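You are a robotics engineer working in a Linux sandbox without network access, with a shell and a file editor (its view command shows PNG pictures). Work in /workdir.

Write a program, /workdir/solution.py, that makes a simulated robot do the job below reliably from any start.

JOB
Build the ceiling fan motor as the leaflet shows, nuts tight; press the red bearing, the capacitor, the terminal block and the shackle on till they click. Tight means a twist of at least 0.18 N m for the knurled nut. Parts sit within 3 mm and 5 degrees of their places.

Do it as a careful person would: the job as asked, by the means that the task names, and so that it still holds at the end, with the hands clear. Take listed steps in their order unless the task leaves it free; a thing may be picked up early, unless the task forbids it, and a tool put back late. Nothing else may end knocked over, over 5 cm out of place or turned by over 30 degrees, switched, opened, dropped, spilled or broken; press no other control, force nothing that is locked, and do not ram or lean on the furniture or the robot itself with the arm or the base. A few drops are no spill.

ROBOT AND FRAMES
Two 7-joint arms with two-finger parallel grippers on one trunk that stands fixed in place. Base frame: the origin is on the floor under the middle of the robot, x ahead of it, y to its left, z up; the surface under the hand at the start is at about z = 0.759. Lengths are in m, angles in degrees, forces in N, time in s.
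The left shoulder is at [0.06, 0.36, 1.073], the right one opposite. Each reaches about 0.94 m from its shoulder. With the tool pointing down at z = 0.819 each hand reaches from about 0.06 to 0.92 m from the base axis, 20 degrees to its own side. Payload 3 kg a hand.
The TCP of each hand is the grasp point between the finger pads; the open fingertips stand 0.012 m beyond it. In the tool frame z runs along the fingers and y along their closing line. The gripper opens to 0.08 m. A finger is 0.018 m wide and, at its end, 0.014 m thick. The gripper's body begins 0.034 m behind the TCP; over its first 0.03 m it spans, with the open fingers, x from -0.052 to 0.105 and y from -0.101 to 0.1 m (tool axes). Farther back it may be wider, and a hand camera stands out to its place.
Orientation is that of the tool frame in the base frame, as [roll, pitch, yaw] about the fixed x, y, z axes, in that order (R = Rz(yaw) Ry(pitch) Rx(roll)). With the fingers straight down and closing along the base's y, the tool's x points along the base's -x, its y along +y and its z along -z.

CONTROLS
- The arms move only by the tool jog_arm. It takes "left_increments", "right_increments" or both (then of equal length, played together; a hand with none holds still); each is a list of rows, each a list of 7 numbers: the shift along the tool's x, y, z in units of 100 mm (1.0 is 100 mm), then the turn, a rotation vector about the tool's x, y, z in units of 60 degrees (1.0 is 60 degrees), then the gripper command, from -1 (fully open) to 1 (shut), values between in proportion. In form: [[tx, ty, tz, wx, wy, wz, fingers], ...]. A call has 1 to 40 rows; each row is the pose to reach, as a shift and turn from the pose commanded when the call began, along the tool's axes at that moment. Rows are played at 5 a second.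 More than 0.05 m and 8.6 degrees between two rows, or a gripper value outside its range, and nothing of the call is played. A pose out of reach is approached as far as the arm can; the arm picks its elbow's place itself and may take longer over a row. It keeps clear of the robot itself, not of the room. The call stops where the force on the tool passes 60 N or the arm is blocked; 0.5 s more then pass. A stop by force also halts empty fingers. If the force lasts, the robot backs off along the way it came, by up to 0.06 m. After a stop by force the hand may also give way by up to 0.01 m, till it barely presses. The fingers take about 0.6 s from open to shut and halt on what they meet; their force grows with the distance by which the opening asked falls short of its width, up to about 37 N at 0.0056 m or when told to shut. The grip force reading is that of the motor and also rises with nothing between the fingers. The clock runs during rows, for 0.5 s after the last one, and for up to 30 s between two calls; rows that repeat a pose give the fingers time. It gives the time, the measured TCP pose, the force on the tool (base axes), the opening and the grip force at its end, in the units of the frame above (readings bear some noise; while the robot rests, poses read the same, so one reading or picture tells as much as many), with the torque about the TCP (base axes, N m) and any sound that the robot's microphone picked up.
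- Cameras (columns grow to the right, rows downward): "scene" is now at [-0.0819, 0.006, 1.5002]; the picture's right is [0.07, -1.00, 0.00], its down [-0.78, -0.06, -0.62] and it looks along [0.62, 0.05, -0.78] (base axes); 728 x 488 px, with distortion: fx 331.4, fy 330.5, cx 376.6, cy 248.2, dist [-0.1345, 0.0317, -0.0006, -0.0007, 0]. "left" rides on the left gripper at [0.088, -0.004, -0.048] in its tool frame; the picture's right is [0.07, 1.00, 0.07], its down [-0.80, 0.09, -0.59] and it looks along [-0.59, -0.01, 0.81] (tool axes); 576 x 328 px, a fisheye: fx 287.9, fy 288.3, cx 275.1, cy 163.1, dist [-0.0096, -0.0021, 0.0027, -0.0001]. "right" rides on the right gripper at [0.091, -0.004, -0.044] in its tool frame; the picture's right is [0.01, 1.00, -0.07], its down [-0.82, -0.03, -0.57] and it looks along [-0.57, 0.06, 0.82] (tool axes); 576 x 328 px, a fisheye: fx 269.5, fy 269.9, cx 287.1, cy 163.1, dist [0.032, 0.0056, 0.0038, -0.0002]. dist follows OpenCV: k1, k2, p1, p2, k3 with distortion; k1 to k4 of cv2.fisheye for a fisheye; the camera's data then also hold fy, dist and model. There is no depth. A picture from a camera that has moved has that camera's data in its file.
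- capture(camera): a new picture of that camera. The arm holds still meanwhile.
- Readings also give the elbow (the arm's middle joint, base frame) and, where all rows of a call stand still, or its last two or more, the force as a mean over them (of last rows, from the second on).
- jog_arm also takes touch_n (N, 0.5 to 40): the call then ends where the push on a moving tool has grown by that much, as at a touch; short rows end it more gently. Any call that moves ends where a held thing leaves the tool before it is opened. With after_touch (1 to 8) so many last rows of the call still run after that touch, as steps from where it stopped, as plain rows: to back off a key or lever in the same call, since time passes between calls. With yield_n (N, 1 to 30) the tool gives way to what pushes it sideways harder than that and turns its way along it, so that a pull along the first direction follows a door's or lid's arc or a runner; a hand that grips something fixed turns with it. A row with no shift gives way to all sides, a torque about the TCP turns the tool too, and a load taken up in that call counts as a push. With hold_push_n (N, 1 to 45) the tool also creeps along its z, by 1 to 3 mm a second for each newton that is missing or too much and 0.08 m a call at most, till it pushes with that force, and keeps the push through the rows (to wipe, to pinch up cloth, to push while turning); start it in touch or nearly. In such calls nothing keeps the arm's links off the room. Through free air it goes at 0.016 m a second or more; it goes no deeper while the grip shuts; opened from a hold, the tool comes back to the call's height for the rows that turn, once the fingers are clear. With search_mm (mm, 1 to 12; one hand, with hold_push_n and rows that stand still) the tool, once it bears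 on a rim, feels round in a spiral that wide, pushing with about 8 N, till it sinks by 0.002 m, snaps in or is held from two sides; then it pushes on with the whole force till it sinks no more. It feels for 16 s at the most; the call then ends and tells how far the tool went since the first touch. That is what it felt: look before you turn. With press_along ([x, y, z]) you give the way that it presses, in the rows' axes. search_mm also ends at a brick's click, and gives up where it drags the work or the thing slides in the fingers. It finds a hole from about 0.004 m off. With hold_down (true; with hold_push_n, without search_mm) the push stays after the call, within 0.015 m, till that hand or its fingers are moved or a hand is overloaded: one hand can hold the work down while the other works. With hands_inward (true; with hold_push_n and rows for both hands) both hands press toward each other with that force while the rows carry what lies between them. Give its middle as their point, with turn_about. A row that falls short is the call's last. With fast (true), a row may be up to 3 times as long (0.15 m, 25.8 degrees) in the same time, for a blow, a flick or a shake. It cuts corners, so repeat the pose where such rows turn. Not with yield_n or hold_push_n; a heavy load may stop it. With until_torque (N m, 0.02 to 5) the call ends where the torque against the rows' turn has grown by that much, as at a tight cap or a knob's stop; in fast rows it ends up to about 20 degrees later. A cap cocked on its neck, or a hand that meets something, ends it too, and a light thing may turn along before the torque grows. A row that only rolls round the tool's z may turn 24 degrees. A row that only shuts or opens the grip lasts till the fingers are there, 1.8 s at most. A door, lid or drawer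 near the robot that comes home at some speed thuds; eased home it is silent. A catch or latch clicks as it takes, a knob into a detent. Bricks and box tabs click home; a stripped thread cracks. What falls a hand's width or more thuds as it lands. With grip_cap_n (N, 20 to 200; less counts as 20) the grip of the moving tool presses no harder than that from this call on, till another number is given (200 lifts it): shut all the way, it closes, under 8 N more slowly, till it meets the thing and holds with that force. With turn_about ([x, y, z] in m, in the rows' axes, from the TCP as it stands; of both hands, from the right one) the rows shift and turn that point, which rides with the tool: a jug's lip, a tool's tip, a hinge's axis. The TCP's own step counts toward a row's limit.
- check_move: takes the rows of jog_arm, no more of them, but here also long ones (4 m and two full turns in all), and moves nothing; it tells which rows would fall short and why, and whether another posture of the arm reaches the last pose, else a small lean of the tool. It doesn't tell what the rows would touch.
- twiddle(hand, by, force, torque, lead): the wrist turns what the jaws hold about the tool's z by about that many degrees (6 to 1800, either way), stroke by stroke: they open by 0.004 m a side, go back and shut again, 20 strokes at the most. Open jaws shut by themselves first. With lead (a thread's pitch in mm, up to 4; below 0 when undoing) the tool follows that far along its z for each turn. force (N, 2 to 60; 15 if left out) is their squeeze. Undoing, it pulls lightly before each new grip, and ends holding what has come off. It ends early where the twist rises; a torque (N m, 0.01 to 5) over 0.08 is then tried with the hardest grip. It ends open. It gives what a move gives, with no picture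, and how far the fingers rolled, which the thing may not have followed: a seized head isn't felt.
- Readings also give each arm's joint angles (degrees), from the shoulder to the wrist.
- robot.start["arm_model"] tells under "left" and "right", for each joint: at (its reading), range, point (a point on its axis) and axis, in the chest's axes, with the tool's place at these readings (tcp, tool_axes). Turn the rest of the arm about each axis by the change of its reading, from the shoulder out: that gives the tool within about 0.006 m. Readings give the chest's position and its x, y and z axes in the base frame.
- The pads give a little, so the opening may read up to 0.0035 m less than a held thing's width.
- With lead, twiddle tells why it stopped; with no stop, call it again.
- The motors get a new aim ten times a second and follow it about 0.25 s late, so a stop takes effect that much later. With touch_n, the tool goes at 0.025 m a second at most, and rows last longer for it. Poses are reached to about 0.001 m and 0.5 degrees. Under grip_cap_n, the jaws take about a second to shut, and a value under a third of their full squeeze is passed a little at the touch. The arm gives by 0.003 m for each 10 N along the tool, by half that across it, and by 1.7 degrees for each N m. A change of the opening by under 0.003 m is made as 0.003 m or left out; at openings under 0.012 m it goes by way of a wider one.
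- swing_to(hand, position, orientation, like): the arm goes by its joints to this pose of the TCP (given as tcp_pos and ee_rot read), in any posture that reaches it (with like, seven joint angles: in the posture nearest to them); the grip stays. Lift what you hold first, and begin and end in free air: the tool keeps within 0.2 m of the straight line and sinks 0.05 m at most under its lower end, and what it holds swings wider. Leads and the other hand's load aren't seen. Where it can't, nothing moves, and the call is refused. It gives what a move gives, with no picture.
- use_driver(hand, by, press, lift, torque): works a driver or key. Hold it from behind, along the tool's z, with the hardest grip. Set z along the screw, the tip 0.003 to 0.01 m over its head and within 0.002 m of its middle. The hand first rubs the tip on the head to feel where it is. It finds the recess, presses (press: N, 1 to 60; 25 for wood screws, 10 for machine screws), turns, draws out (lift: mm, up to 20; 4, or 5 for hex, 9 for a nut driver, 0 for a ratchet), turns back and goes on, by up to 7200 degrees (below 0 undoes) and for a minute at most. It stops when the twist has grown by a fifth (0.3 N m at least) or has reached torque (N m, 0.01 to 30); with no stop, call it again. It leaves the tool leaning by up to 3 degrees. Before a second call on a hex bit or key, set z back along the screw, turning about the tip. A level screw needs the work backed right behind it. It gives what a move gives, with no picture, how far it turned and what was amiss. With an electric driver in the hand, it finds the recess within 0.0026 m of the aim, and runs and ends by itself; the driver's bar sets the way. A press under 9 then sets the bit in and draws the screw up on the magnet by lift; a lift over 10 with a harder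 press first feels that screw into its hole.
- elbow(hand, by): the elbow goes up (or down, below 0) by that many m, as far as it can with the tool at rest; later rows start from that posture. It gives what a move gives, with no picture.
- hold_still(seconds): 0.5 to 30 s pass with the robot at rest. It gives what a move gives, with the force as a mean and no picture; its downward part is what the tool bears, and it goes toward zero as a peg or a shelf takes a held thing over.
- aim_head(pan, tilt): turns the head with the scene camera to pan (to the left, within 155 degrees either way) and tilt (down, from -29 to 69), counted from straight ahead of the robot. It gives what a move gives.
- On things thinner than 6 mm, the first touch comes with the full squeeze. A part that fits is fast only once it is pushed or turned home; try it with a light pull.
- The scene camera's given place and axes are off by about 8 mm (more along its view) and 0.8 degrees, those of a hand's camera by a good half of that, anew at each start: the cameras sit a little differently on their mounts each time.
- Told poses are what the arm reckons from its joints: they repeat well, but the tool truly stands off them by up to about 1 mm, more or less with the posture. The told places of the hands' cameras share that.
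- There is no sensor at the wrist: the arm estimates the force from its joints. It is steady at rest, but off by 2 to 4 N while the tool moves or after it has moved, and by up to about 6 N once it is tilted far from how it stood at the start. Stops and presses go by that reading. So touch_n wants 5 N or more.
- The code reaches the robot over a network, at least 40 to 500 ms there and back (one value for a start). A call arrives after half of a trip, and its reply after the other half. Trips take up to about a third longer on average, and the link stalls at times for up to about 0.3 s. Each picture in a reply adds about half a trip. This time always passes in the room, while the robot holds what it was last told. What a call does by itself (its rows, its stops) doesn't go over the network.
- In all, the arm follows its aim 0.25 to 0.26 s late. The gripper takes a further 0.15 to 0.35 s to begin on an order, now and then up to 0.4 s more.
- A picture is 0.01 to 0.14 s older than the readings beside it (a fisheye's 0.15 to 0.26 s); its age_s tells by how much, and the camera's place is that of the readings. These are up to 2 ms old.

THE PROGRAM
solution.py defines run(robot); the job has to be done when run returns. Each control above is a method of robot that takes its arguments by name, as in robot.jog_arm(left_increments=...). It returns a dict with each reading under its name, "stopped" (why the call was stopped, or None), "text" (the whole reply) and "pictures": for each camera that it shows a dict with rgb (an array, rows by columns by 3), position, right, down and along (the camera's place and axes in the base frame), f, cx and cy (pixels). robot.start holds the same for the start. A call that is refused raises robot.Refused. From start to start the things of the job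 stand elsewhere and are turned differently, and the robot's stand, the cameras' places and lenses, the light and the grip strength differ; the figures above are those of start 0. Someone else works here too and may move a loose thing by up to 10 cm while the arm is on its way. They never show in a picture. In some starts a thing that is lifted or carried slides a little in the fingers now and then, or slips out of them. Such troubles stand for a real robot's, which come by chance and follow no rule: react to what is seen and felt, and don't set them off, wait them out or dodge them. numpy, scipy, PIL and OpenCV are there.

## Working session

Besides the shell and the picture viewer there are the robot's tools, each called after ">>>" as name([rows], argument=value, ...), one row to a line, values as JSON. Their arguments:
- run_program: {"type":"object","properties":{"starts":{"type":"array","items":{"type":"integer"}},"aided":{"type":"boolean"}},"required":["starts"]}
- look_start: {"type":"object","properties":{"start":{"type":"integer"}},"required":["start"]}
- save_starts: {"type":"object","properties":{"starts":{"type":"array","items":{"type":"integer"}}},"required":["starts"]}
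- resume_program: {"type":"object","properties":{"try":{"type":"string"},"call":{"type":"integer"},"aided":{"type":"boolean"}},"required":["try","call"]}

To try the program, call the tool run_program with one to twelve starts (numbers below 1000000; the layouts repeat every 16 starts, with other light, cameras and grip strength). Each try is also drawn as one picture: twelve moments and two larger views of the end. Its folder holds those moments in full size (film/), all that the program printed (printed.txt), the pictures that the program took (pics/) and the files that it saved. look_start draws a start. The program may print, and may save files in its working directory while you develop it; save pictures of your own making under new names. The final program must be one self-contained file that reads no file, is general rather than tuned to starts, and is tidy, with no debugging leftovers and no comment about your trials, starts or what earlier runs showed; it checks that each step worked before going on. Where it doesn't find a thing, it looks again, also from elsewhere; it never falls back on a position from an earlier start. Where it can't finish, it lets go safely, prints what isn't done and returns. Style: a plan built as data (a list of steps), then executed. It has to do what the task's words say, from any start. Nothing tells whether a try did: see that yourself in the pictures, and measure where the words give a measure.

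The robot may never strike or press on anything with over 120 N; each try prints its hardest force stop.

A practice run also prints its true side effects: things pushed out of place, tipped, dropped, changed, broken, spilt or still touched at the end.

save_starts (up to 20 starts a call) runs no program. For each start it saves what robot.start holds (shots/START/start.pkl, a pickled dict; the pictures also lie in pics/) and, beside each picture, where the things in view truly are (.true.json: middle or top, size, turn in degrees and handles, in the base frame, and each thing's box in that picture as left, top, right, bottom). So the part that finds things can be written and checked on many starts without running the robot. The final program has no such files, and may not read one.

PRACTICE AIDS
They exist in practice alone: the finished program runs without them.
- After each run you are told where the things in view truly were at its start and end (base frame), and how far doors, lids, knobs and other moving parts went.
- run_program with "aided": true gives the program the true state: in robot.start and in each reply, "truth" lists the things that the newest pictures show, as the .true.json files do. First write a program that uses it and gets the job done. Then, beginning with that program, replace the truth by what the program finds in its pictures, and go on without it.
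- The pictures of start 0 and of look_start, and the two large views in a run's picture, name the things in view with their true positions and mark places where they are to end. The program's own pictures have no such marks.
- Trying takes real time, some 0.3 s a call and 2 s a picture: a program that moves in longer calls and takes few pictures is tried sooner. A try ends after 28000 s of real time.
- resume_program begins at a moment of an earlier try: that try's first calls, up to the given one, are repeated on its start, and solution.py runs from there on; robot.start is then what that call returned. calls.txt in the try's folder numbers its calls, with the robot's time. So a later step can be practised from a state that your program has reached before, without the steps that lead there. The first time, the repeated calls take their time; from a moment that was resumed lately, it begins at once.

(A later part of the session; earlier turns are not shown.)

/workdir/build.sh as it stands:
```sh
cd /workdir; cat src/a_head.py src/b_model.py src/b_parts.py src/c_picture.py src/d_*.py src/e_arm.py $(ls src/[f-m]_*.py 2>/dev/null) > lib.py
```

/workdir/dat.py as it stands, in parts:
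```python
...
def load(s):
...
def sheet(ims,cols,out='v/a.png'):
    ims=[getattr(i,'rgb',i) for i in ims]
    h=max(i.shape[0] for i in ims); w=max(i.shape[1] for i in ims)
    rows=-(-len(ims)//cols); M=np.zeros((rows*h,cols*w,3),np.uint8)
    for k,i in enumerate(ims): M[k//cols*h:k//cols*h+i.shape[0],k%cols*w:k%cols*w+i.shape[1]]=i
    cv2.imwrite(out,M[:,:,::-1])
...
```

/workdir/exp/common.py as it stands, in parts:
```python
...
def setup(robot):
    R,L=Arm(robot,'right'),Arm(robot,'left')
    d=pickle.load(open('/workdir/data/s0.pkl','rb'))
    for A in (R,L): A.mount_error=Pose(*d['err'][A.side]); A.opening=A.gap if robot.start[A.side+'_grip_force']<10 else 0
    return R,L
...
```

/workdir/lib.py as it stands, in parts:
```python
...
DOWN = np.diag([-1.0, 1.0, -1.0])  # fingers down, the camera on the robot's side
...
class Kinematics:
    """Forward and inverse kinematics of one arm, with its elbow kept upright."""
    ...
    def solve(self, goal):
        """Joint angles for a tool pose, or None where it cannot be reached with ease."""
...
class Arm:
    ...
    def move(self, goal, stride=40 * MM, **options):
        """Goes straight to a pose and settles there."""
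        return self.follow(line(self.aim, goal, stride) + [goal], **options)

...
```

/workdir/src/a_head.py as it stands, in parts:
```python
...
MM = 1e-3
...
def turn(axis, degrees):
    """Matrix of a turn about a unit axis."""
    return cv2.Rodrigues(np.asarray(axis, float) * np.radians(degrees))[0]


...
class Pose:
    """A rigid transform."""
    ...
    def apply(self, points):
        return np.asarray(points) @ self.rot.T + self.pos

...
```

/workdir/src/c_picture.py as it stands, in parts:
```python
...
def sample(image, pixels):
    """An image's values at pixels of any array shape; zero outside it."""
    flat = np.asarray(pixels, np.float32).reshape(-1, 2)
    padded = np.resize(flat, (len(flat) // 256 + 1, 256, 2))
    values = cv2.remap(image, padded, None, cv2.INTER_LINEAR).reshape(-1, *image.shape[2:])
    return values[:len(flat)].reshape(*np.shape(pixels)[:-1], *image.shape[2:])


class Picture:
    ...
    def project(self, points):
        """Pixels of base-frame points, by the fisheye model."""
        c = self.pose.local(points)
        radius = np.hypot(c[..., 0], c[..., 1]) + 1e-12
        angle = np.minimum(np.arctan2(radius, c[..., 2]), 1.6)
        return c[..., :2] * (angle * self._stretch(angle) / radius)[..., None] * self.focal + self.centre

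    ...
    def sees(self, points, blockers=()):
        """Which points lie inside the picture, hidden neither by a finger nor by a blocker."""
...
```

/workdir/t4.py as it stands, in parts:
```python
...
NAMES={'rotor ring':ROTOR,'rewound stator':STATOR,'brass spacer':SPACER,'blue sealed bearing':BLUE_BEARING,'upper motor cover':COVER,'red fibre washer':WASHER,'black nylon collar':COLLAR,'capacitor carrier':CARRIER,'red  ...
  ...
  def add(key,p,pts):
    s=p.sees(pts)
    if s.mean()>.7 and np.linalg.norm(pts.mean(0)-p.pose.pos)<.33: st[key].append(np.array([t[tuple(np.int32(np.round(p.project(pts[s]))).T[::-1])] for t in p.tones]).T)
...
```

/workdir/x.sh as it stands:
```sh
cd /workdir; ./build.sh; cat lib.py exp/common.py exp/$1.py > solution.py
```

```bash
cd /workdir && cat src/e_arm.py src/survey.py exp/common.py; cat dat.py t5.py t4.py
```

```text
# ------------------------------------------------------------------------- arms

DOWN = np.diag([-1.0, 1.0, -1.0])  # fingers down, the camera on the robot's side
WIDEST = 80 * MM
FINGERTIP = 12 * MM  # beyond the TCP
PALM = 34 * MM  # behind the TCP


class Kinematics:
    """Forward and inverse kinematics of one arm, with its elbow kept upright."""

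    def __init__(self, model, chest):
        self.rest = np.array(model["at"])
        self.limits = np.array(model["range"])
        self.points = chest.apply(model["point"])
        self.axes = unit(np.array(model["axis"]) @ chest.rot.T)
        self.tool = chest @ Pose(model["tcp"], Rotation.from_matrix(np.transpose(model["tool_axes"])).as_matrix())

    def forward(self, angles):
        """The tool's pose, and a point and the direction of each joint's axis."""
        moved, points, axes = Pose(), [], []
        for point, axis, change in zip(self.points, self.axes, angles - self.rest):
            points.append(moved.apply(point))
            axes.append(moved.rot @ axis)
            rot = turn(axis, change)
            moved = moved @ Pose(point - rot @ point, rot)
        return moved @ self.tool, np.array(points), np.array(axes)

    def solve(self, goal):
        """Joint angles for a tool pose, or None where it cannot be reached with ease."""
        angles, free = np.array([0.0, 10, 0, 120, 0, 60, 0]), [0, 1, 3, 4, 5, 6]
        roll_middle = self.limits[6].mean()
        for count in range(60):
            tool, points, axes = self.forward(angles)
            if count == 0:
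                roll = turn_vector(turn_onto(goal.axis, tool.axis) @ goal.rot @ tool.rot.T)
                angles[6] += roll @ axes[6]
                continue
            error = np.r_[goal.pos - tool.pos, 0.2 * np.radians(turn_vector(goal.rot @ tool.rot.T))]
            if np.linalg.norm(error) < 0.3 * MM:
                angles[6] = roll_middle + wrap(angles[6] - roll_middle)
                margin = np.minimum(angles - self.limits[:, 0], self.limits[:, 1] - angles)
                return angles if margin.min() > 8 and angles[5] > 8 else None
            jacobian = np.c_[np.cross(axes, tool.pos - points), 0.2 * axes][free].T
            step = np.degrees(np.linalg.solve(jacobian.T @ jacobian + 1e-5 * np.eye(6), jacobian.T @ error))
            angles[free] += step * min(1, 15 / np.abs(step).max())
        return None


class Arm:
    """One arm with its gripper and hand camera."""

    def __init__(self, robot, side):
        start = robot.start
        self.robot, self.side = robot, side
        self.inward = 1 if side == "right" else -1
        chest = Pose(start["chest position"], np.transpose(start["chest axes"]))
        self.kinematics = Kinematics(start["arm_model"][side], chest)
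        self.mount_error = Pose()
        self._read(start)
        self.aim, self.opening = self.pose, WIDEST
        self.told_mount = self.pose.inverse() @ self.look().told

    def _read(self, reply):
        def reading(name):
            return np.array(reply[f"{self.side}_{name}"], float)

        self.pose = Pose(reading("tcp_pos"), Rotation.from_euler("xyz", reading("ee_rot"), degrees=True).as_matrix())
        self.force, self.torque = reading("force"), reading("wrist_torque")
        self.gap, self.angles = float(reading("finger_gap")), reading("joint angles")
        self.stopped = reply["stopped"]
        self.reply = reply

    def _picture(self, reply):
        return Picture(reply["pictures"][self.side], self.mount_error, self.pose, self.gap)

    @property
    def mount(self):
        """The camera's pose in the tool frame."""
        return self.told_mount @ self.mount_error

    def look(self):
        return self._picture(self.robot.capture(camera=self.side))

    def follow(self, poses, **options):
        """Plays poses as rows; tells whether all were played."""
        grip = float(np.clip(1 - 2 * self.opening / WIDEST, -1, 1))
        while poses:
            rows = []
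            for pose in poses[:40]:
                step = self.aim.inverse() @ pose
                swing = turn_vector(step.rot)
                if np.linalg.norm(swing) > 150:
                    break
                rows.append([*(step.pos * 10).tolist(), *(swing / 60).tolist(), grip])
            self._read(self.robot.jog_arm(**{f"{self.side}_increments": rows}, **options))
            self.aim, poses = poses[len(rows) - 1], poses[len(rows):]
            lag = self.aim.inverse() @ self.pose
            fell_short = np.linalg.norm(lag.pos) > 16 * MM or np.linalg.norm(turn_vector(lag.rot)) > 3
            if self.stopped or fell_short or "hold_push_n" in options:
                self.aim = self.pose
                return not (self.stopped or fell_short)
        return True

    def move(self, goal, stride=40 * MM, **options):
        """Goes straight to a pose and settles there."""
        return self.follow(line(self.aim, goal, stride) + [goal], **options)

    def swing(self, goal):
        """Goes to a pose by the joints, into the upright-elbow posture."""
        angles = self.kinematics.solve(goal)
        if angles is None:
            raise Trouble("a pose is out of reach")
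        euler = Rotation.from_matrix(goal.rot).as_euler("xyz", degrees=True)
        self._read(self.robot.swing_to(hand=self.side, position=goal.pos.tolist(),
                                       orientation=euler.tolist(), like=angles.tolist()))
        self.aim = self.pose if self.stopped else goal


def line(start, goal, stride, swing=7.5):
    """Evenly spaced poses from just after start to goal."""
    shift, spin = goal.pos - start.pos, turn_vector(goal.rot @ start.rot.T)
    count = int(max(1, np.ceil(np.linalg.norm(shift) / stride), np.ceil(np.linalg.norm(spin) / swing)))
    return [start.shifted(shift * k / count).turned(turn(spin, k / count)) for k in range(1, count + 1)]


import pickle
def run(robot):
    R,L=Arm(robot,'right'),Arm(robot,'left'); out={'truth':{}}
    t=[t for t in robot.start['truth'] if t['name']=='rotor ring'][0]
    rot=turn(Z,t['yaw']+90); B=Pose(np.array(t['centre'])+rot@[-.1165,.2113,.034],rot); out['B']=(B.pos,B.rot); out['pics']=[]
    def view(A,tag,pt,yaw,tilt,dist,off=0):
        r=B.rot@turn(Z,yaw)@turn(Y,tilt)@DOWN
        g=Pose(B.apply(pt)-r@A.mount.apply(dist*turn(X,off)@Z),r)
        try: A.swing(g)
        except (Trouble,robot.Refused) as e: print(tag,pt,yaw,e); return
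        e=A.pose.pos-g.pos
        if A.stopped or np.linalg.norm(e)>.002: print(tag,A.stopped,e)
        A.move(g)
        o=robot.capture(camera=A.side)
        for t in o['truth']: out['truth'][(t['name'],tuple(t['centre']))]=t
        out['pics'].append(dict(tag=tag,side=A.side,data=o['pictures'][A.side],tool=(A.pose.pos,A.pose.rot),gap=A.gap,q=A.angles,t=A.reply['t'],truth=o['truth']))
    L.swing(Pose([.47,.36,1.0],DOWN))
    for A in (R,L):
        for yaw,tilt,d in ((0,0,.30),(0,30,.22),(-55,0,.19),(0,0,.17),(60,25,.21),(110,0,.18),(170,0,.2),(120,25,.26)):
            view(A,'cal',[0,0,-.01],yaw*A.inward,tilt,d)
        if A is R:
            A.move(A.aim.at_height(1.0))
            for pt in ([0,-.24,-.04],[.12,-.3,-.04],[.02,-.42,-.04],[-.07,-.42,-.04]): view(A,'wide',pt,0,15,.27)
            view(A,'wide',[-.02,-.48,-.04],-50,5,.25)
            for pt in ([-.04,-.22,-.035],[-.09,-.40,-.035],[-.01,-.40,-.035]): view(A,'near',pt,0,5,.19,8)
            A.move(A.aim.at_height(1.0))
            view(A,'leaflet',[.36,-.33,.06],0,-25,.3)
            A.swing(Pose([.47,-.3,1.0],DOWN))
    A.move(A.aim.at_height(1.0))
    for pt in ([-.1,.06,-.04],[-.08,.2,-.04],[.02,.18,-.04],[-.03,.4,-.03]): view(A,'wide',pt,0,15,.27)
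    view(A,'wide',[-.03,.4,-.03],-50,15,.24)
    for pt in ([.04,.19,-.035],[-.08,.17,-.035]): view(A,'near',pt,0,5,.17,8)
    pickle.dump(out,open('survey.pkl','wb'))
import pickle
B0=Pose([.4753,-.0364,.8099],turn(Z,-5.6))
def setup(robot):
    R,L=Arm(robot,'right'),Arm(robot,'left')
    d=pickle.load(open('/workdir/data/s0.pkl','rb'))
    for A in (R,L): A.mount_error=Pose(*d['err'][A.side]); A.opening=A.gap if robot.start[A.side+'_grip_force']<10 else 0
    return R,L
def say(A,tag):
    print(tag,'t%.1f'%A.reply['t'],(A.pose.pos/MM).round(1),'F',A.force,'T',A.torque,'gap%.1f'%(A.gap/MM),'gf',A.reply[A.side+'_grip_force'],(A.stopped or '')[:60],[l for l in A.reply['text'].split('\n') if not l.startswith(('left','right','t:','chest','head pan','stopped in','stops so'))])
def truth(A,*names):
    o=A.robot.capture(camera=A.side)
    for t in o.get('truth',[]):
        if any(n in t['name'] for n in names): print('   ',t['name'],t['centre'],t['yaw'],t['tilt'],t['foot_top_z'])
def grip(A,w,**k):
    A.opening=w; A.follow([A.aim]*2,**k)
def top(pos,yaw=0,tilt=0): return Pose(pos,B0.rot@turn(Z,yaw)@turn(Y,tilt)@DOWN)

def settle(A,goal,n=3):
    for i in range(n):
        e=goal.pos-A.pose.pos
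        if np.linalg.norm(e)<.00015: break
        A.follow([A.aim.shifted(e)])
def locate(A,shape,pos,yaw=0,h=.06,free=LEVEL,rot=None,yaws=(0,40)):
    pos=np.array(pos); pics=[]
    for k,y in enumerate(yaws):
        g=top(pos+Z*(shape.height+h),yaw+y*A.inward)
        if k==0: A.swing(g)
        A.move(g); pics.append(A.look())
    P=fit(shape,Pose(pos,rot),pics,free); print(shape.name,(P.pos/MM).round(1),round(P.yaw,1),round(P.tilt,1),match(shape,P,pics).round(2)); return P
def take(A,g,w,nm):
    A.opening=w; A.move(g.shifted(Z*.035)); A.move(g,3*MM,touch_n=8); settle(A,g); grip(A,0); say(A,nm)
def near(A):
    o=A.robot.capture(camera=A.side)
    for t in o.get('truth',[]):
        if 'nut' in t['name'] and t['centre'][2]>.8: print('   ',t['name'],t['centre'],t['yaw'],t['tilt'],t['foot_top_z'])
import pickle,numpy as np,cv2
from lib import *
def load(s):
    d=pickle.load(open(f'data/s{s}.pkl','rb')); P=[]
    for p in d['pics']:
        q=Picture(p['data'],Pose(*d['err'][p['side']]),Pose(*p['tool']),p['gap']); q.tag=p['tag']; q.side=p['side']; P.append(q)
    for side in ('left','right'):
        w=np.median([p.finger_tint for p in P if p.side==side],0)
        for p in P:
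            if p.side==side: p.white=np.float32(w)
    return P,Pose(*pickle.load(open('data/B.pkl','rb'))[s]),list(d['truth'].values())
class V:
    def __init__(s,p,pt,half,n,gain=1):
        o=p.pose.pos; a=np.array(pt)-o; d=np.linalg.norm(a); a/=d
        r=unit(np.cross(a,Z)) if a[2]>-0.97 else unit(np.cross(a,X)); dn=np.cross(a,r); s.f=n/2*d/half; s.c=n/2-.5; s.pose=Pose(o,np.c_[r,dn,a])
        u,v=np.meshgrid(np.arange(n),np.arange(n))
        uv=p.project(o+a+((u-s.c)/s.f)[...,None]*r+((v-s.c)/s.f)[...,None]*dn).astype(np.float32)
        s.rgb=cv2.remap(p.rgb,uv[...,0],uv[...,1],cv2.INTER_CUBIC)
        if gain!=1: s.rgb=np.uint8(255*(s.rgb/255.)**(1/gain))
    def px(s,P):
        c=s.pose.local(P).reshape(-1,3); return c[:,:2]/c[:,2:]*s.f+s.c
    def draw(s,P,col=(0,255,0)):
        for u in s.px(P):
            i,j=np.int32(np.round(u))
            if 0<=i<s.rgb.shape[1] and 0<=j<s.rgb.shape[0]: s.rgb[j,i]=col
        return s
    def text(s,t):
        for k,l in enumerate(t.split('\n')): cv2.putText(s.rgb,l,(2,11+12*k),0,0.38,(255,255,0),1)
        return s
def sheet(ims,cols,out='v/a.png'):
    ims=[getattr(i,'rgb',i) for i in ims]
    h=max(i.shape[0] for i in ims); w=max(i.shape[1] for i in ims)
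    rows=-(-len(ims)//cols); M=np.zeros((rows*h,cols*w,3),np.uint8)
    for k,i in enumerate(ims): M[k//cols*h:k//cols*h+i.shape[0],k%cols*w:k%cols*w+i.shape[1]]=i
    cv2.imwrite(out,M[:,:,::-1])
def ortho(p,B,x0,x1,y0,y1,z,res):
    A,C=np.meshgrid(np.arange(x1,x0,-res),np.arange(y1,y0,-res),indexing='ij')
    uv=p.project(B.apply(np.stack([A,C,A*0+z],-1))).astype(np.float32)
    return cv2.remap(p.rgb,uv[...,0],uv[...,1],cv2.INTER_CUBIC)
from t4 import *
import sys,time
res={}
for s in map(int,sys.argv[2:]):
    P,B,T=load(s); t0=time.time()
    cal=[p for p in P if p.tag=='cal']
    p0=cal[0]; keep=p0.pose; p0.pose=p0.told
    cells=grid(np.arange(.3,.75,.003),np.arange(-.25,.25,.003),[.78])[:,:,0]
    sc,H=max((recognise(HOUSING,c,[p0],[.77,.78,.79]) for c in likely_spots(HOUSING,[p0],cells,2)),key=lambda f:f[0]); p0.pose=keep
    sc2,H2=recognise(HOUSING,H.pos-.03*Z,cal,H.pos[2]-.03+np.arange(-16,17,4)*MM); H2=steady(HOUSING,H2,cal)
    H2=Pose(H2.pos,turn(Z,wrap(H2.yaw,90)))
    print(s,'housing %.2f %.2f'%(sc,sc2),((H.pos-B.pos)/MM).round(),((H2.pos-B.pos)/MM).round(1),round(H2.yaw-B.yaw,1),'%.1fs'%(time.time()-t0))
    B=H2; W=[p for p in P if p.tag=='wide']; res[s]={'B':B}
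    cells=B.apply(grid(np.arange(-.19,.24,.002),np.arange(-.6,.55,.002),[-.044])[:,:,0]); floors=B.pos[2]+np.array([-.051,-.042,-.034])
    for nm,sh in NAMES.items():
        t0=time.time(); n=4 if sh in(NUT,WASHER) else 1
        spots=likely_spots(sh,W,cells,n+5); f=[recognise(sh,c,W,floors) for c in spots]; res[s][sh.name]=f
        def lab(p):
            d=[np.linalg.norm(p.apply(sh.middle)-t['centre']) for t in T if t['name']==nm]
            return '?' if not d else '*' if min(d)<.0025 else '~' if min(d)<.012 else ''
        print('   ',nm[:14].ljust(14),' '.join('%2d%s'%(sc*100,lab(p)) for sc,p in f),'%.1fs'%(time.time()-t0))
pickle.dump(res,open(sys.argv[1],'wb'))
from dat import *
import collections
NAMES={'rotor ring':ROTOR,'rewound stator':STATOR,'brass spacer':SPACER,'blue sealed bearing':BLUE_BEARING,'upper motor cover':COVER,'red fibre washer':WASHER,'black nylon collar':COLLAR,'capacitor carrier':CARRIER,'red sealed bearing':RED_BEARING,'knurled nut':NUT,'can capacitor':CAPACITOR,'terminal block':BLOCK,'hanging shackle':SHACKLE}
if __name__=='__main__':
  st=collections.defaultdict(list)
  def add(key,p,pts):
    s=p.sees(pts)
    if s.mean()>.7 and np.linalg.norm(pts.mean(0)-p.pose.pos)<.33: st[key].append(np.array([t[tuple(np.int32(np.round(p.project(pts[s]))).T[::-1])] for t in p.tones]).T)
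  for s in range(16):
    P,B,T=load(s); P=[p for p in P if p.tag in('wide','near')]
    items=[(NAMES[t['name']],Pose([*t['centre'][:2],t['foot_top_z'][0]],turn(Z,t['yaw']))) for t in T if t['tilt']==0 and t['name'] in NAMES]+[(HOUSING,B)]
    for p in P:
        for sh,pose in items:
            for c,pts in sh.seen_from(pose.local(p.pose.pos))[1].items(): add((c,sh.name),p,pose.apply(pts))
        add(('bg','wood'),p,B.apply(grid(np.arange(-.1,.18,.01),[-.135],[-.042]).reshape(-1,3)))
        add(('bg','pink'),p,B.apply(grid(np.arange(-.1,.18,.01),[-.52],[-.051]).reshape(-1,3)))
        add(('bg','dark'),p,B.apply(grid([-.14],np.arange(.0,.2,.01),[-.051]).reshape(-1,3)))
  for k in sorted(st):
    a=np.vstack(st[k]); h=a[:,0] if k[0] in('blue','green') else wrap(a[:,0]); q=(5,25,50,75,95)
    print(k,np.percentile(h,q).round().astype(int),(np.percentile(a[:,1],q)*100).astype(int),(np.percentile(a[:,2],q)*100).astype(int))
```

```bash
cd /workdir && ls v runs && cat exp/e12.py exp/e11.py | head -150; cat t7.py; cat shots/0/pics/*scene*.true.json | head -c 3000
```

```text
runs:
002_start0
003_start0
004_start2
005_start0
005_start1
005_start2
005_start3
006_start10
006_start11
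006_start12
006_start13
006_start14
006_start15
006_start4
006_start5
006_start6
006_start7
006_start8
006_start9
007_start0
008_start0
009_start0
010_start0
011_start0
012_start0
013_start0
014_start0
015_start0
016_start0
017_start0
018_start0
019_start0
021_start0

v:
a.png
b.png
r0.png
s0.png
sc0.png
sc1.png
sc2.png
sc3.png
def run(robot):
    R,L=setup(robot); A=L
    A.swing(top(B0.pos).at_height(.97)); grip(A,0); out=[]
    A.move(top(B0.apply([-.04,0,.15])))
    for r in (24,27,32,40,48,56,62,66,70,73,76,78,80,83):
        g=top(B0.apply([-(r+9)*MM,0,0]),0); 
        if r<60: g=top(B0.apply([-(r+9)*MM,0,0]),-180)
        if r in (24,62): A.move(A.aim.at_height(.97)); A.swing(g.at_height(.97))
        A.move(g.at_height(.856),5*MM,touch_n=8); settle(A,g.at_height(.856)); A.move(A.aim.at_height(.825),1*MM,touch_n=6)
        out.append((r,float(round(A.pose.pos[2]*1000-12-812,1)),A.torque[:2].tolist())); A.move(A.aim.at_height(.856))
    print(out); A.move(A.aim.at_height(.97))
def run(robot):
    R,L=setup(robot)
    S=[B0.apply([*s*MM,0]) for s in STUDS]
    A=L
    def at(a): return top(S[1]+Z*(.0098+.0225),-45+50-a)
    grip(A,.034); A.swing(at(0).at_height(.96)); A.move(at(0),15*MM); settle(A,at(0))
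    for step,tq in ((2,.3),(2,.4),(2,.5),(2,.6),(5,.5),(5,.6),(5,.7),(20,.5),(20,.6),(20,.7),(20,.9)):
        A.opening=0; A.follow([A.aim]); y=A.pose.yaw
        ok=A.follow([at(a) for a in np.arange(60,0,-step)[::-1]],until_torque=tq)
        print(step,tq,ok,round(wrap(y-A.pose.yaw)),A.torque[2],'heard' in A.reply['text'])
        A.opening=.034; A.follow([A.aim]+line(A.aim,at(0),1,8))
    A.move(A.aim.at_height(.96)); grip(A,0)
    for x,ys in ((0,(40,60,80,90,95,100,104,108)),(15,(40,80,95,102)),(-15,(40,80,95,102)),(22,(40,80,95)),(-22,(40,80,95)),(27,(40,90)),(-27,(40,90)),(-40,(0,25,40,55,70,-25,-40,-55,-70)),(0,(-80,-90,-95,-100,-104,-108))):
        out=[]
        for y in ys:
            r=top([0,0,0]).rot; g=Pose(B0.pos-r@[x*MM,y*MM,0],r)
            A.move(g.at_height(.925)); A.move(g.at_height(.876)); A.move(g.at_height(.852),1*MM,touch_n=6)
            out.append((y,round(906-A.pose.pos[2]*1000,1) if A.stopped else None)); A.move(A.aim.at_height(.925))
        print(x,out)
from dat import *
ims=[]
for s in (0,2,5,9,10,13):
    P,B,T=load(s); W=[p for p in P if p.tag in('wide',)]+[P[0]]
    A,C=np.meshgrid(np.arange(.34,-.2,-.0015),np.arange(.62,-.68,-.0015),indexing='ij'); pts=B.apply(np.stack([A,C,A*0-.051],-1))
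    best=np.full(A.shape,9.); im=np.zeros((*A.shape,3),np.uint8)
    for p in W:
        d=np.linalg.norm((pts-p.pose.pos)[...,:2],axis=-1)+9*~p.sees(pts); m=d<best; best[m]=d[m]; im[m]=sample(p.rgb,p.project(pts))[m]
    im=np.uint8(255*(im/255.)**.7)
    for x in np.arange(-.2,.35,.1):
        for y in np.arange(-.6,.61,.1): cv2.circle(im,(int((.62-y)/.0015),int((.34-x)/.0015)),1,(0,255,255),-1)
    ims.append(im)
sheet(ims,2)
{"time_s": 0.0, "things": [{"name": "rotor ring", "centre": [0.569, -0.259, 0.776], "size": [0.152, 0.152, 0.016], "yaw": -96.0, "tilt": 0, "foot_top_z": [0.768, 0.784], "box": [454, 212, 508, 255]}, {"name": "rewound stator", "centre": [0.555, -0.429, 0.828], "size": [0.127, 0.127, 0.119], "yaw": -96.0, "tilt": 0, "foot_top_z": [0.768, 0.887], "box": [518, 210, 564, 254]}, {"name": "brass spacer", "centre": [0.443, -0.31, 0.773], "size": [0.023, 0.023, 0.011], "yaw": -96.0, "tilt": 0, "foot_top_z": [0.768, 0.779], "box": [501, 264, 511, 274]}, {"name": "blue sealed bearing", "centre": [0.449, -0.255, 0.773], "size": [0.035, 0.035, 0.01], "yaw": -96.0, "tilt": 0, "foot_top_z": [0.768, 0.778], "box": [478, 260, 492, 273]}, {"name": "upper motor cover", "centre": [0.51, 0.423, 0.787], "size": [0.206, 0.206, 0.038], "yaw": -36.0, "tilt": 0, "foot_top_z": [0.768, 0.806], "box": [210, 214, 280, 270]}, {"name": "red fibre washer", "centre": [0.567, 0.161, 0.777], "size": [0.018, 0.018, 0.002], "yaw": 171.0, "tilt": 0, "foot_top_z": [0.776, 0.778]}, {"name": "red fibre washer", "centre": [0.557, 0.118, 0.777], "size": [0.018, 0.018, 0.002], "yaw": -160.0, "tilt": 0, "foot_top_z": [0.776, 0.778]}, {"name": "red fibre washer", "centre": [0.52, 0.168, 0.777], "size": [0.018, 0.018, 0.002], "yaw": 171.0, "tilt": 0, "foot_top_z": [0.776, 0.778]}, {"name": "red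 fibre washer", "centre": [0.51, 0.12, 0.777], "size": [0.018, 0.018, 0.002], "yaw": -15.0, "tilt": 0, "foot_top_z": [0.776, 0.778]}, {"name": "black nylon collar", "centre": [0.357, -0.503, 0.771], "size": [0.032, 0.032, 0.014], "yaw": -64.0, "tilt": 21, "foot_top_z": [0.757, 0.786], "box": [577, 292, 591, 306]}, {"name": "capacitor carrier", "centre": [0.377, -0.243, 0.786], "size": [0.108, 0.042, 0.021], "yaw": -96.0, "tilt": 0, "foot_top_z": [0.776, 0.797], "box": [464, 278, 508, 299]}, {"name": "red sealed bearing", "centre": [0.455, -0.195, 0.773], "size": [0.035, 0.035, 0.01], "yaw": -96.0, "tilt": 0, "foot_top_z": [0.768, 0.778], "box": [457, 258, 470, 270]}, {"name": "knurled nut", "centre": [0.409, 0.229, 0.779], "size": [0.026, 0.026, 0.023], "yaw": 176.0, "tilt": 0, "foot_top_z": [0.768, 0.791], "box": [296, 264, 307, 275]}, {"name": "knurled nut", "centre": [0.355, 0.126, 0.779], "size": [0.026, 0.026, 0.023], "yaw": 67.0, "tilt": 0, "foot_top_z": [0.768, 0.791], "box": [333, 283, 344, 294]}, {"name": "knurled nut", "centre": [0.367, 0.192, 0.779], "size": [0.026, 0.026, 0.023], "yaw": -47.0, "tilt": 0, "foot_top_z": [0.768, 0.791], "box": [308, 278, 319, 289]}, {"name": "knurled nut", "centre": [0.368, 0.151, 0.779], "size": [0.026, 0.026, 0.023], "yaw": -144.0, "tilt": 0, "foot_top_z": [0.768, 0.791], "box": [324, 278, 335, 289]}]}
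```

View /workdir/start0/pics/000_scene.png

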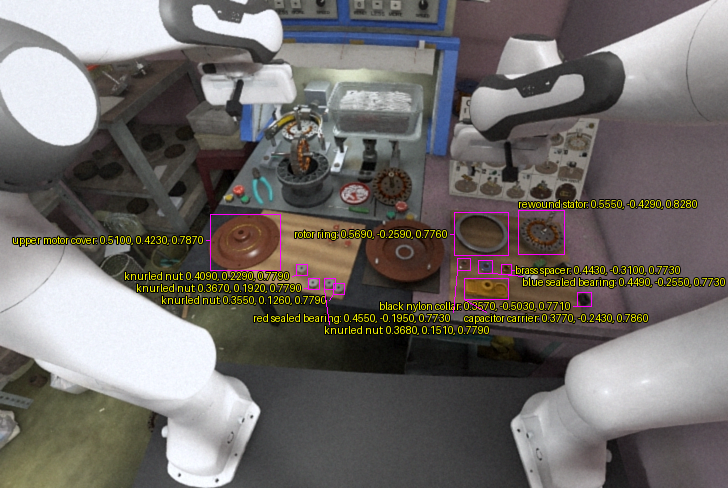

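```bash
cd /workdir && ./build.sh && cat > t8.py <<'E'
from dat import *
ims=[]
for s in range(16):
    P,B,T=load(s); W=[p for p in P if p.tag in('wide','near') and p.side=='right']
    r=.001
    A,C=np.meshgrid(np.arange(.08,-.18,-r),np.arange(-.27,-.63,-r),indexing='ij'); pts=B.apply(np.stack([A,C,A*0-.04],-1))
    best=np.full(A.shape,9.); im=np.zeros((*A.shape,3),np.uint8)
    for p in W:
        d=np.linalg.norm((pts-p.pose.pos)*(1,1,.5),axis=-1)+9*~p.sees(pts); m=d<best; best[m]=d[m]; im[m]=sample(p.rgb,p.project(pts))[m]
    im=np.uint8(255*(im/255.)**.7); cv2.putText(im,str(s),(3,15),0,.5,(255,255,0))
    ims.append(im)
sheet(ims,4)
E
python t8.py
```

```text
(no output)
```

View /workdir/v/a.png

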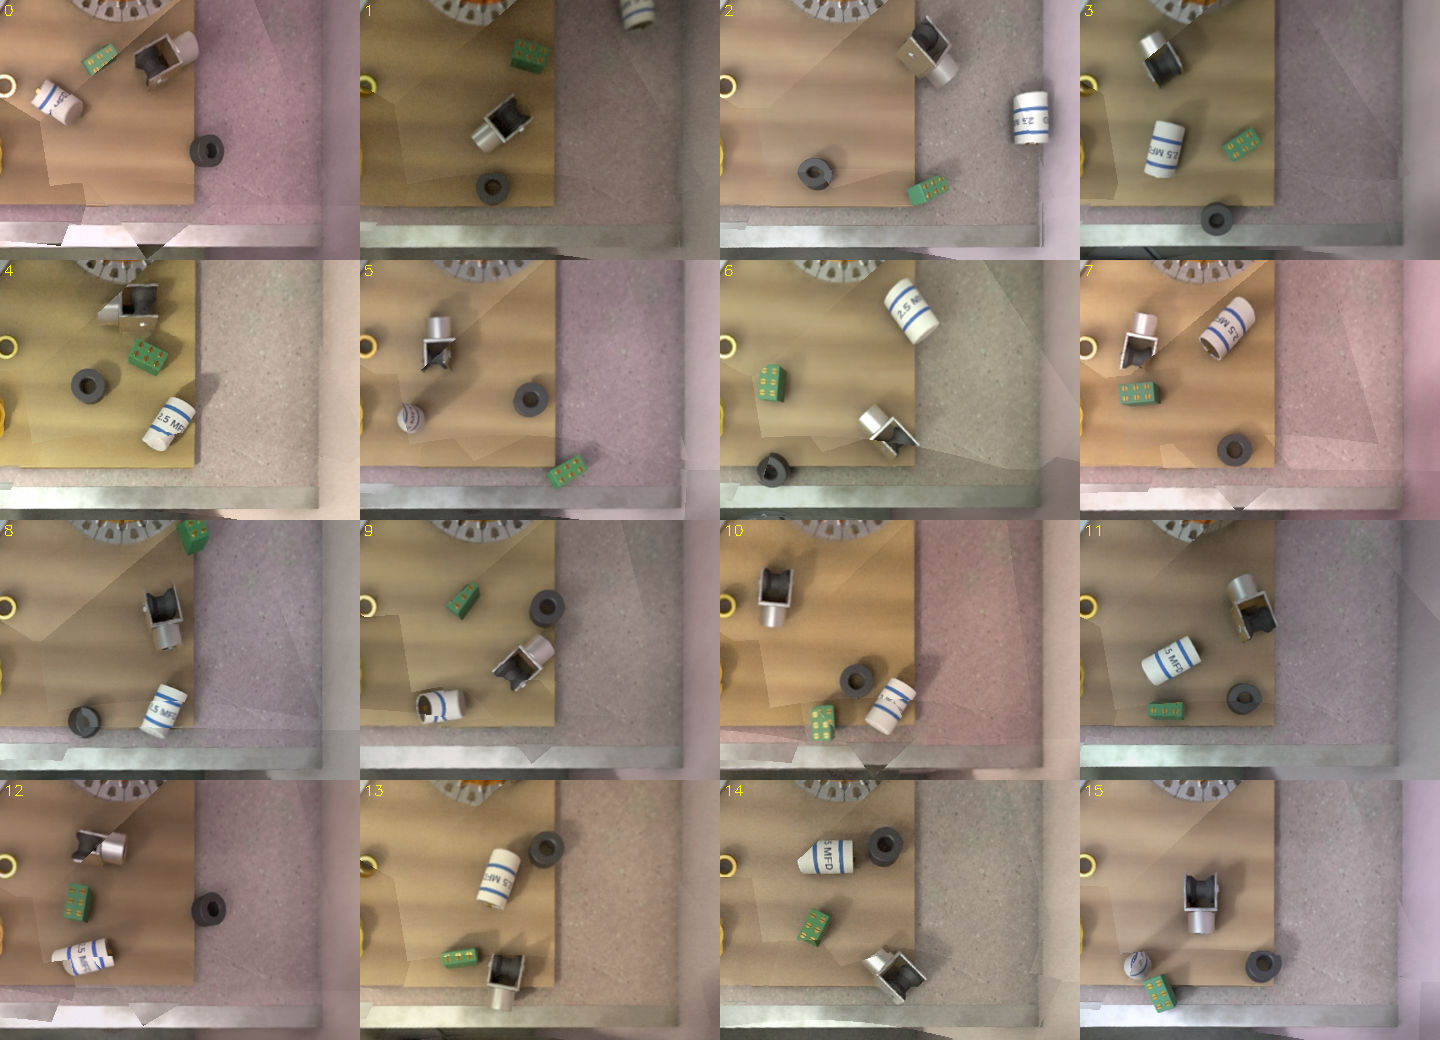

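```bash
cd /workdir && cat > t9.py <<'E'
from t4 import *
st=pickle.load(open('shots/0/start.pkl','rb'))
chest=Pose(st["chest position"], np.transpose(st["chest axes"]))
K={s:Kinematics(st['arm_model'][s],chest) for s in('left','right')}
print(K['right'].limits.tolist()); print(K['right'].points.round(3), K['right'].axes.round(2))
sizes=collections.defaultdict(set)
for s in range(16):
    d=pickle.load(open(f'data/s{s}.pkl','rb')); B=Pose(*pickle.load(open('data/B.pkl','rb'))[s]); out=[]
    for t in d['truth'].values():
        sizes[t['name']].add(tuple(t['size']))
        if t['name'] in NAMES and t['centre'][0]<.37:
            side='left' if t['centre'][1]>0 else 'right'; c=np.array(t['centre'])
            ok=[K[side].solve(Pose(c+h*Z,DOWN)) is not None for h in (0.01,.06,.12)]
            if not all(ok): out.append((t['name'][-6:],t['centre'][:2],''.join('+' if o else '-' for o in ok)))
    print(s,B.pos.round(3),out)
for k,v in sizes.items(): print(k,sorted(v)[:4],len(v))
E
python t9.py
cat > exp/e13.py <<'E'
def run(robot):
    R,L=setup(robot); A=R
    print(robot.check_move(right_increments=[[0,0,.3,0,0,0,-1]]))
    print(robot.check_move(right_increments=[[0,0,.3,0,0,0,-1],[0,0,.3,0,0,2.5,-1],[0,0,.3,0,0,-2.5,-1]]))
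    print(robot.check_move(right_increments=[[0,0,.3,0,0,0,-1],[4,-1,.3,0,0,0,-1]]))
    for p,yaw,tilt in (([.45,-.4,.95],0,0),([.36,-.4,.86],0,0),([.33,-.4,.86],0,0),([.30,-.4,.86],0,0),([.27,-.4,.86],0,0),([.25,-.4,.86],0,0),([.25,-.4,.82],0,0),([.25,-.25,.82],0,0),([.36,-.3,.88],0,0),([.47,-.04,.92],0,0),([.47,-.04,.92],120,0),([.47,-.04,.95],60,45),([.47,-.04,.95],0,-45),([.47,-.04,.95],60,-45),([.47,-.04,.92],0,0),([.45,-.3,.86],0,0)):
        g=Pose(p,turn(Z,yaw)@turn(Y,tilt)@DOWN); ok=A.move(g); q=A.kinematics.solve(g)
        print(p,yaw,tilt,ok,((A.pose.pos-g.pos)/MM).round(),A.angles.round().astype(int),None if q is None else q.round().astype(int),A.reply['right_elbow'][1])
E
./x.sh e13
```

```text
[[-164.0, 164.0], [-99.0, 99.0], [-164.0, 164.0], [6.0, 174.0], [-164.0, 164.0], [-33.0, 179.0], [-209.0, 119.0]]
[[ 0.06  -0.36   1.073]
 [ 0.06  -0.36   1.073]
 [ 0.016 -0.368  1.386]
 [ 0.094 -0.344  1.397]
 [ 0.439 -0.243  1.237]
 [ 0.439 -0.243  1.237]
 [ 0.523 -0.219  1.13 ]] [[ 0.    0.    1.  ]
 [-0.19  0.98  0.  ]
 [-0.14 -0.03  0.99]
 [-0.29  0.96 -0.01]
 [ 0.78  0.22 -0.59]
 [-0.28  0.96  0.  ]
 [ 0.    0.   -1.  ]]
0 [ 0.475 -0.037  0.81 ] [('collar', [0.357, -0.503], '---'), ('ed nut', [0.367, 0.192], '-++')]
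1 [0.59  0.05  0.811] []
2 [0.516 0.019 0.81 ] []
3 [0.462 0.003 0.803] [('collar', [0.347, -0.41], '---'), ('ed nut', [0.319, 0.11], '-++'), ('ed nut', [0.319, 0.204], '---'), ('ed nut', [0.356, 0.143], '-++')]
4 [0.48  0.062 0.81 ] [('ed nut', [0.348, 0.129], '-++')]
5 [ 0.56  -0.07   0.801] []
6 [0.426 0.018 0.808] [(' cover', [0.343, 0.379], '---'), ('collar', [0.327, -0.316], '---'), ('arrier', [0.368, -0.204], '-++'), ('ed nut', [0.27, 0.22], '---'), ('ed nut', [0.368, 0.239], '---'), ('ed nut', [0.312, 0.171], '---')]
7 [ 0.45  -0.05   0.802] [('collar', [0.324, -0.468], '---'), ('arrier', [0.362, -0.262], '---'), ('ed nut', [0.332, 0.188], '---'), ('ed nut', [0.321, 0.112], '-++')]
8 [0.436 0.062 0.804] [('collar', [0.313, -0.292], '---'), ('arrier', [0.356, -0.152], '-++'), ('ed nut', [0.307, 0.215], '---'), ('ed nut', [0.299, 0.098], '-++'), ('ed nut', [0.341, 0.211], '---')]
9 [ 0.505 -0.01   0.819] [('acitor', [0.366, -0.348], '---')]
10 [0.415 0.074 0.819] [(' cover', [0.36, 0.443], '---'), ('ed nut', [0.339, 0.279], '---'), ('ed nut', [0.256, 0.257], '---'), ('ed nut', [0.317, 0.211], '---')]
11 [0.597 0.015 0.812] []
12 [0.428 0.012 0.818] [('arrier', [0.347, -0.202], '---'), ('ed nut', [0.303, 0.172], '---'), ('ed nut', [0.342, 0.257], '---')]
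13 [0.439 0.019 0.815] [('ed nut', [0.298, 0.102], '-++'), ('ed nut', [0.314, 0.234], '---')]
14 [0.5   0.015 0.816] []
15 [0.478 0.008 0.813] [('ed nut', [0.324, 0.206], '---')]
rotor ring [(0.152, 0.152, 0.016)] 1
rewound stator [(0.127, 0.127, 0.119)] 1
brass spacer [(0.023, 0.023, 0.011)] 1
blue sealed bearing [(0.035, 0.035, 0.01)] 1
upper motor cover [(0.206, 0.206, 0.038)] 1
red fibre washer [(0.018, 0.018, 0.002)] 1
black nylon collar [(0.032, 0.032, 0.014)] 1
capacitor carrier [(0.108, 0.042, 0.021)] 1
red sealed bearing [(0.035, 0.035, 0.01)] 1
knurled nut [(0.026, 0.026, 0.023)] 1
can capacitor [(0.027, 0.027, 0.048)] 1
terminal block [(0.018, 0.032, 0.019)] 1
hanging shackle [(0.029, 0.025, 0.054)] 1
```

>>> run_program(starts=[0], aided=true)

```text
start 0: the program ran to its end; ended at 39 s after 21 calls; force stops 0; side effects: none; picture: runs/022_start0/film.png
truly, at the start (base frame, m): rotor ring middle [0.569, -0.259, 0.776], turned -96.0 degrees; rewound stator middle [0.555, -0.429, 0.828], turned -96.0 degrees; brass spacer middle [0.443, -0.31, 0.773], turned -96.0 degrees; blue sealed bearing middle [0.449, -0.255, 0.773], turned -96.0 degrees; upper motor cover middle [0.51, 0.423, 0.787], turned -36.0 degrees; red fibre washer middle [0.567, 0.161, 0.777], turned 171.0 degrees; red fibre washer middle [0.557, 0.118, 0.777], turned -160.0 degrees; red fibre washer middle [0.52, 0.168, 0.777], turned 171.0 degrees; red fibre washer middle [0.51, 0.12, 0.777], turned -15.0 degrees; black nylon collar middle [0.357, -0.503, 0.771], turned -64.0 degrees; capacitor carrier middle [0.377, -0.243, 0.786], turned -96.0 degrees; red sealed bearing middle [0.455, -0.195, 0.773], turned -96.0 degrees; knurled nut middle [0.409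, 0.229, 0.779], turned 176.0 degrees; knurled nut middle [0.355, 0.126, 0.779], turned 67.0 degrees; knurled nut middle [0.367, 0.192, 0.779], turned -47.0 degrees; knurled nut middle [0.368, 0.151, 0.779], turned -144.0 degrees
truly, at the end (base frame, m): rotor ring middle [0.569, -0.259, 0.776], turned -96.0 degrees; rewound stator middle [0.555, -0.429, 0.828], turned -96.0 degrees; brass spacer middle [0.443, -0.31, 0.773], turned -96.0 degrees; blue sealed bearing middle [0.449, -0.255, 0.773], turned -96.0 degrees; upper motor cover middle [0.51, 0.423, 0.787], turned -36.0 degrees; red fibre washer middle [0.567, 0.161, 0.777], turned 171.0 degrees; red fibre washer middle [0.557, 0.118, 0.777], turned -160.0 degrees; red fibre washer middle [0.52, 0.168, 0.777], turned 171.0 degrees; red fibre washer middle [0.51, 0.12, 0.777], turned -15.0 degrees; black nylon collar middle [0.357, -0.503, 0.771], turned -64.0 degrees; capacitor carrier middle [0.377, -0.243, 0.786], turned -96.0 degrees; red sealed bearing middle [0.455, -0.195, 0.773], turned -96.0 degrees; knurled nut middle [0.409, 0.229, 0.779], turned 176.0 degrees; knurled nut middle [0.355, 0.126, 0.779], turned 67.0 degrees; knurled nut middle [0.367, 0.192, 0.779], turned -47.0 degrees; knurled nut middle [0.368, 0.151, 0.779], turned -144.0 degrees
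w': -64.0, 'tilt': 21, 'foot_top_z': [0.757, 0.786]}, {'name': 'capacitor carrier', 'centre': [0.377, -0.243, 0.786], 'size': [0.108, 0.042, 0.021], 'yaw': -96.0, 'tilt': 0, 'foot_top_z': [0.776, 0.797]}, {'name': 'red sealed bearing', 'centre': [0.455, -0.195, 0.773], 'size': [0.035, 0.035, 0.01], 'yaw': -96.0, 'tilt': 0, 'foot_top_z': [0.768, 0.778]}, {'name': 'knurled nut', 'centre': [0.409, 0.229, 0.779], 'size': [0.026, 0.026, 0.023], 'yaw': 176.0, 'tilt': 0, 'foot_top_z': [0.768, 0.791]}, {'name': 'knurled nut', 'centre': [0.355, 0.126, 0.779], 'size': [0.026, 0.026, 0.023], 'yaw': 67.0, 'tilt': 0, 'foot_top_z': [0.768, 0.791]}, {'name': 'knurled nut', 'centre': [0.367, 0.192, 0.779], 'size': [0.026, 0.026, 0.023], 'yaw': -47.0, 'tilt': 0, 'foot_top_z': [0.768, 0.791]}, {'name': 'knurled nut', 'centre': [0.368, 0.151, 0.779], 'size': [0.026, 0.026, 0.023], 'yaw': -144.0, 'tilt': 0, 'foot_top_z': [0.768, 0.791]}], 'pictures': {}}
[0.45, -0.4, 0.95] 0 0 True [ 0. -0.  0.] [  1 -16  -7 156  -3  40  -4] [ -6 -15   0 156   0  40  -6] -0.37
[0.36, -0.4, 0.86] 0 0 True [-1.  0.  0.] [ -2 -14  -8 174  -5  20  -4] None -0.3708
[0.33, -0.4, 0.86] 0 0 True [ 0.  0. -0.] [-64 -50  80 172  74  51 -55] None -0.116
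[0.3, -0.4, 0.86] 0 0 False [18.  1.  0.] [-65 -68  86 174  83  69 -58] None -0.0609
[0.27, -0.4, 0.86] 0 0 False [46.  0. -0.] [-65 -79  89 174  88  79 -59] None -0.0439
[0.25, -0.4, 0.86] 0 0 False [66. -0. -0.] [-65 -86  91 174  90  86 -59] None -0.0389
[0.25, -0.4, 0.82] 0 0 False [65. -0. 39.] [-65 -86  91 174  90  86 -59] None -0.0389
[0.25, -0.25, 0.82] 0 0 False [  65. -147.   38.] [-64 -86  91 174  90  86 -58] None -0.04
[0.36, -0.3, 0.88] 0 0 True [ 0.  1. -0.] [-55 -83  86 165  84  84 -40] None -0.0558
[0.47, -0.04, 0.92] 0 0 True [0. 1. 0.] [-63 -82  86 126  81  88  -9] [ 38   8   0 133   0  39  38] -0.0451
[0.47, -0.04, 0.92] 120 0 True [0. 0. 0.] [ -63  -74   88  126   76   82 -128] [ 38   8   0 133   0  39 -82] -0.0529
[0.47, -0.04, 0.95] 60 45 True [0. 0. 1.] [-81 -82  90  90  44 116 -61] [ 43  30   0  94 -12  99 -14] -0.038
[0.47, -0.04, 0.95] 0 -45 True [-0.  0.  1.] [-42 -82  97 142  95  34  -6] None -0.09
[0.47, -0.04, 0.95] 60 -45 True [0. 0. 0.] [-52 -77  87 149 127  76 -90] [  42    2    0  140  113   14 -127] -0.068
[0.47, -0.04, 0.92] 0 0 True [ 1. -0.  1.] [-63 -76  88 126  77  84  -8] [ 38   8   0 133   0  39  38] -0.05
[0.45, -0.3, 0.86] 0 0 True [ 0.  0. -0.] [-74 -76  92 150  85  77 -43] [  9   0   0 157   0  23   9] -0.041
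```

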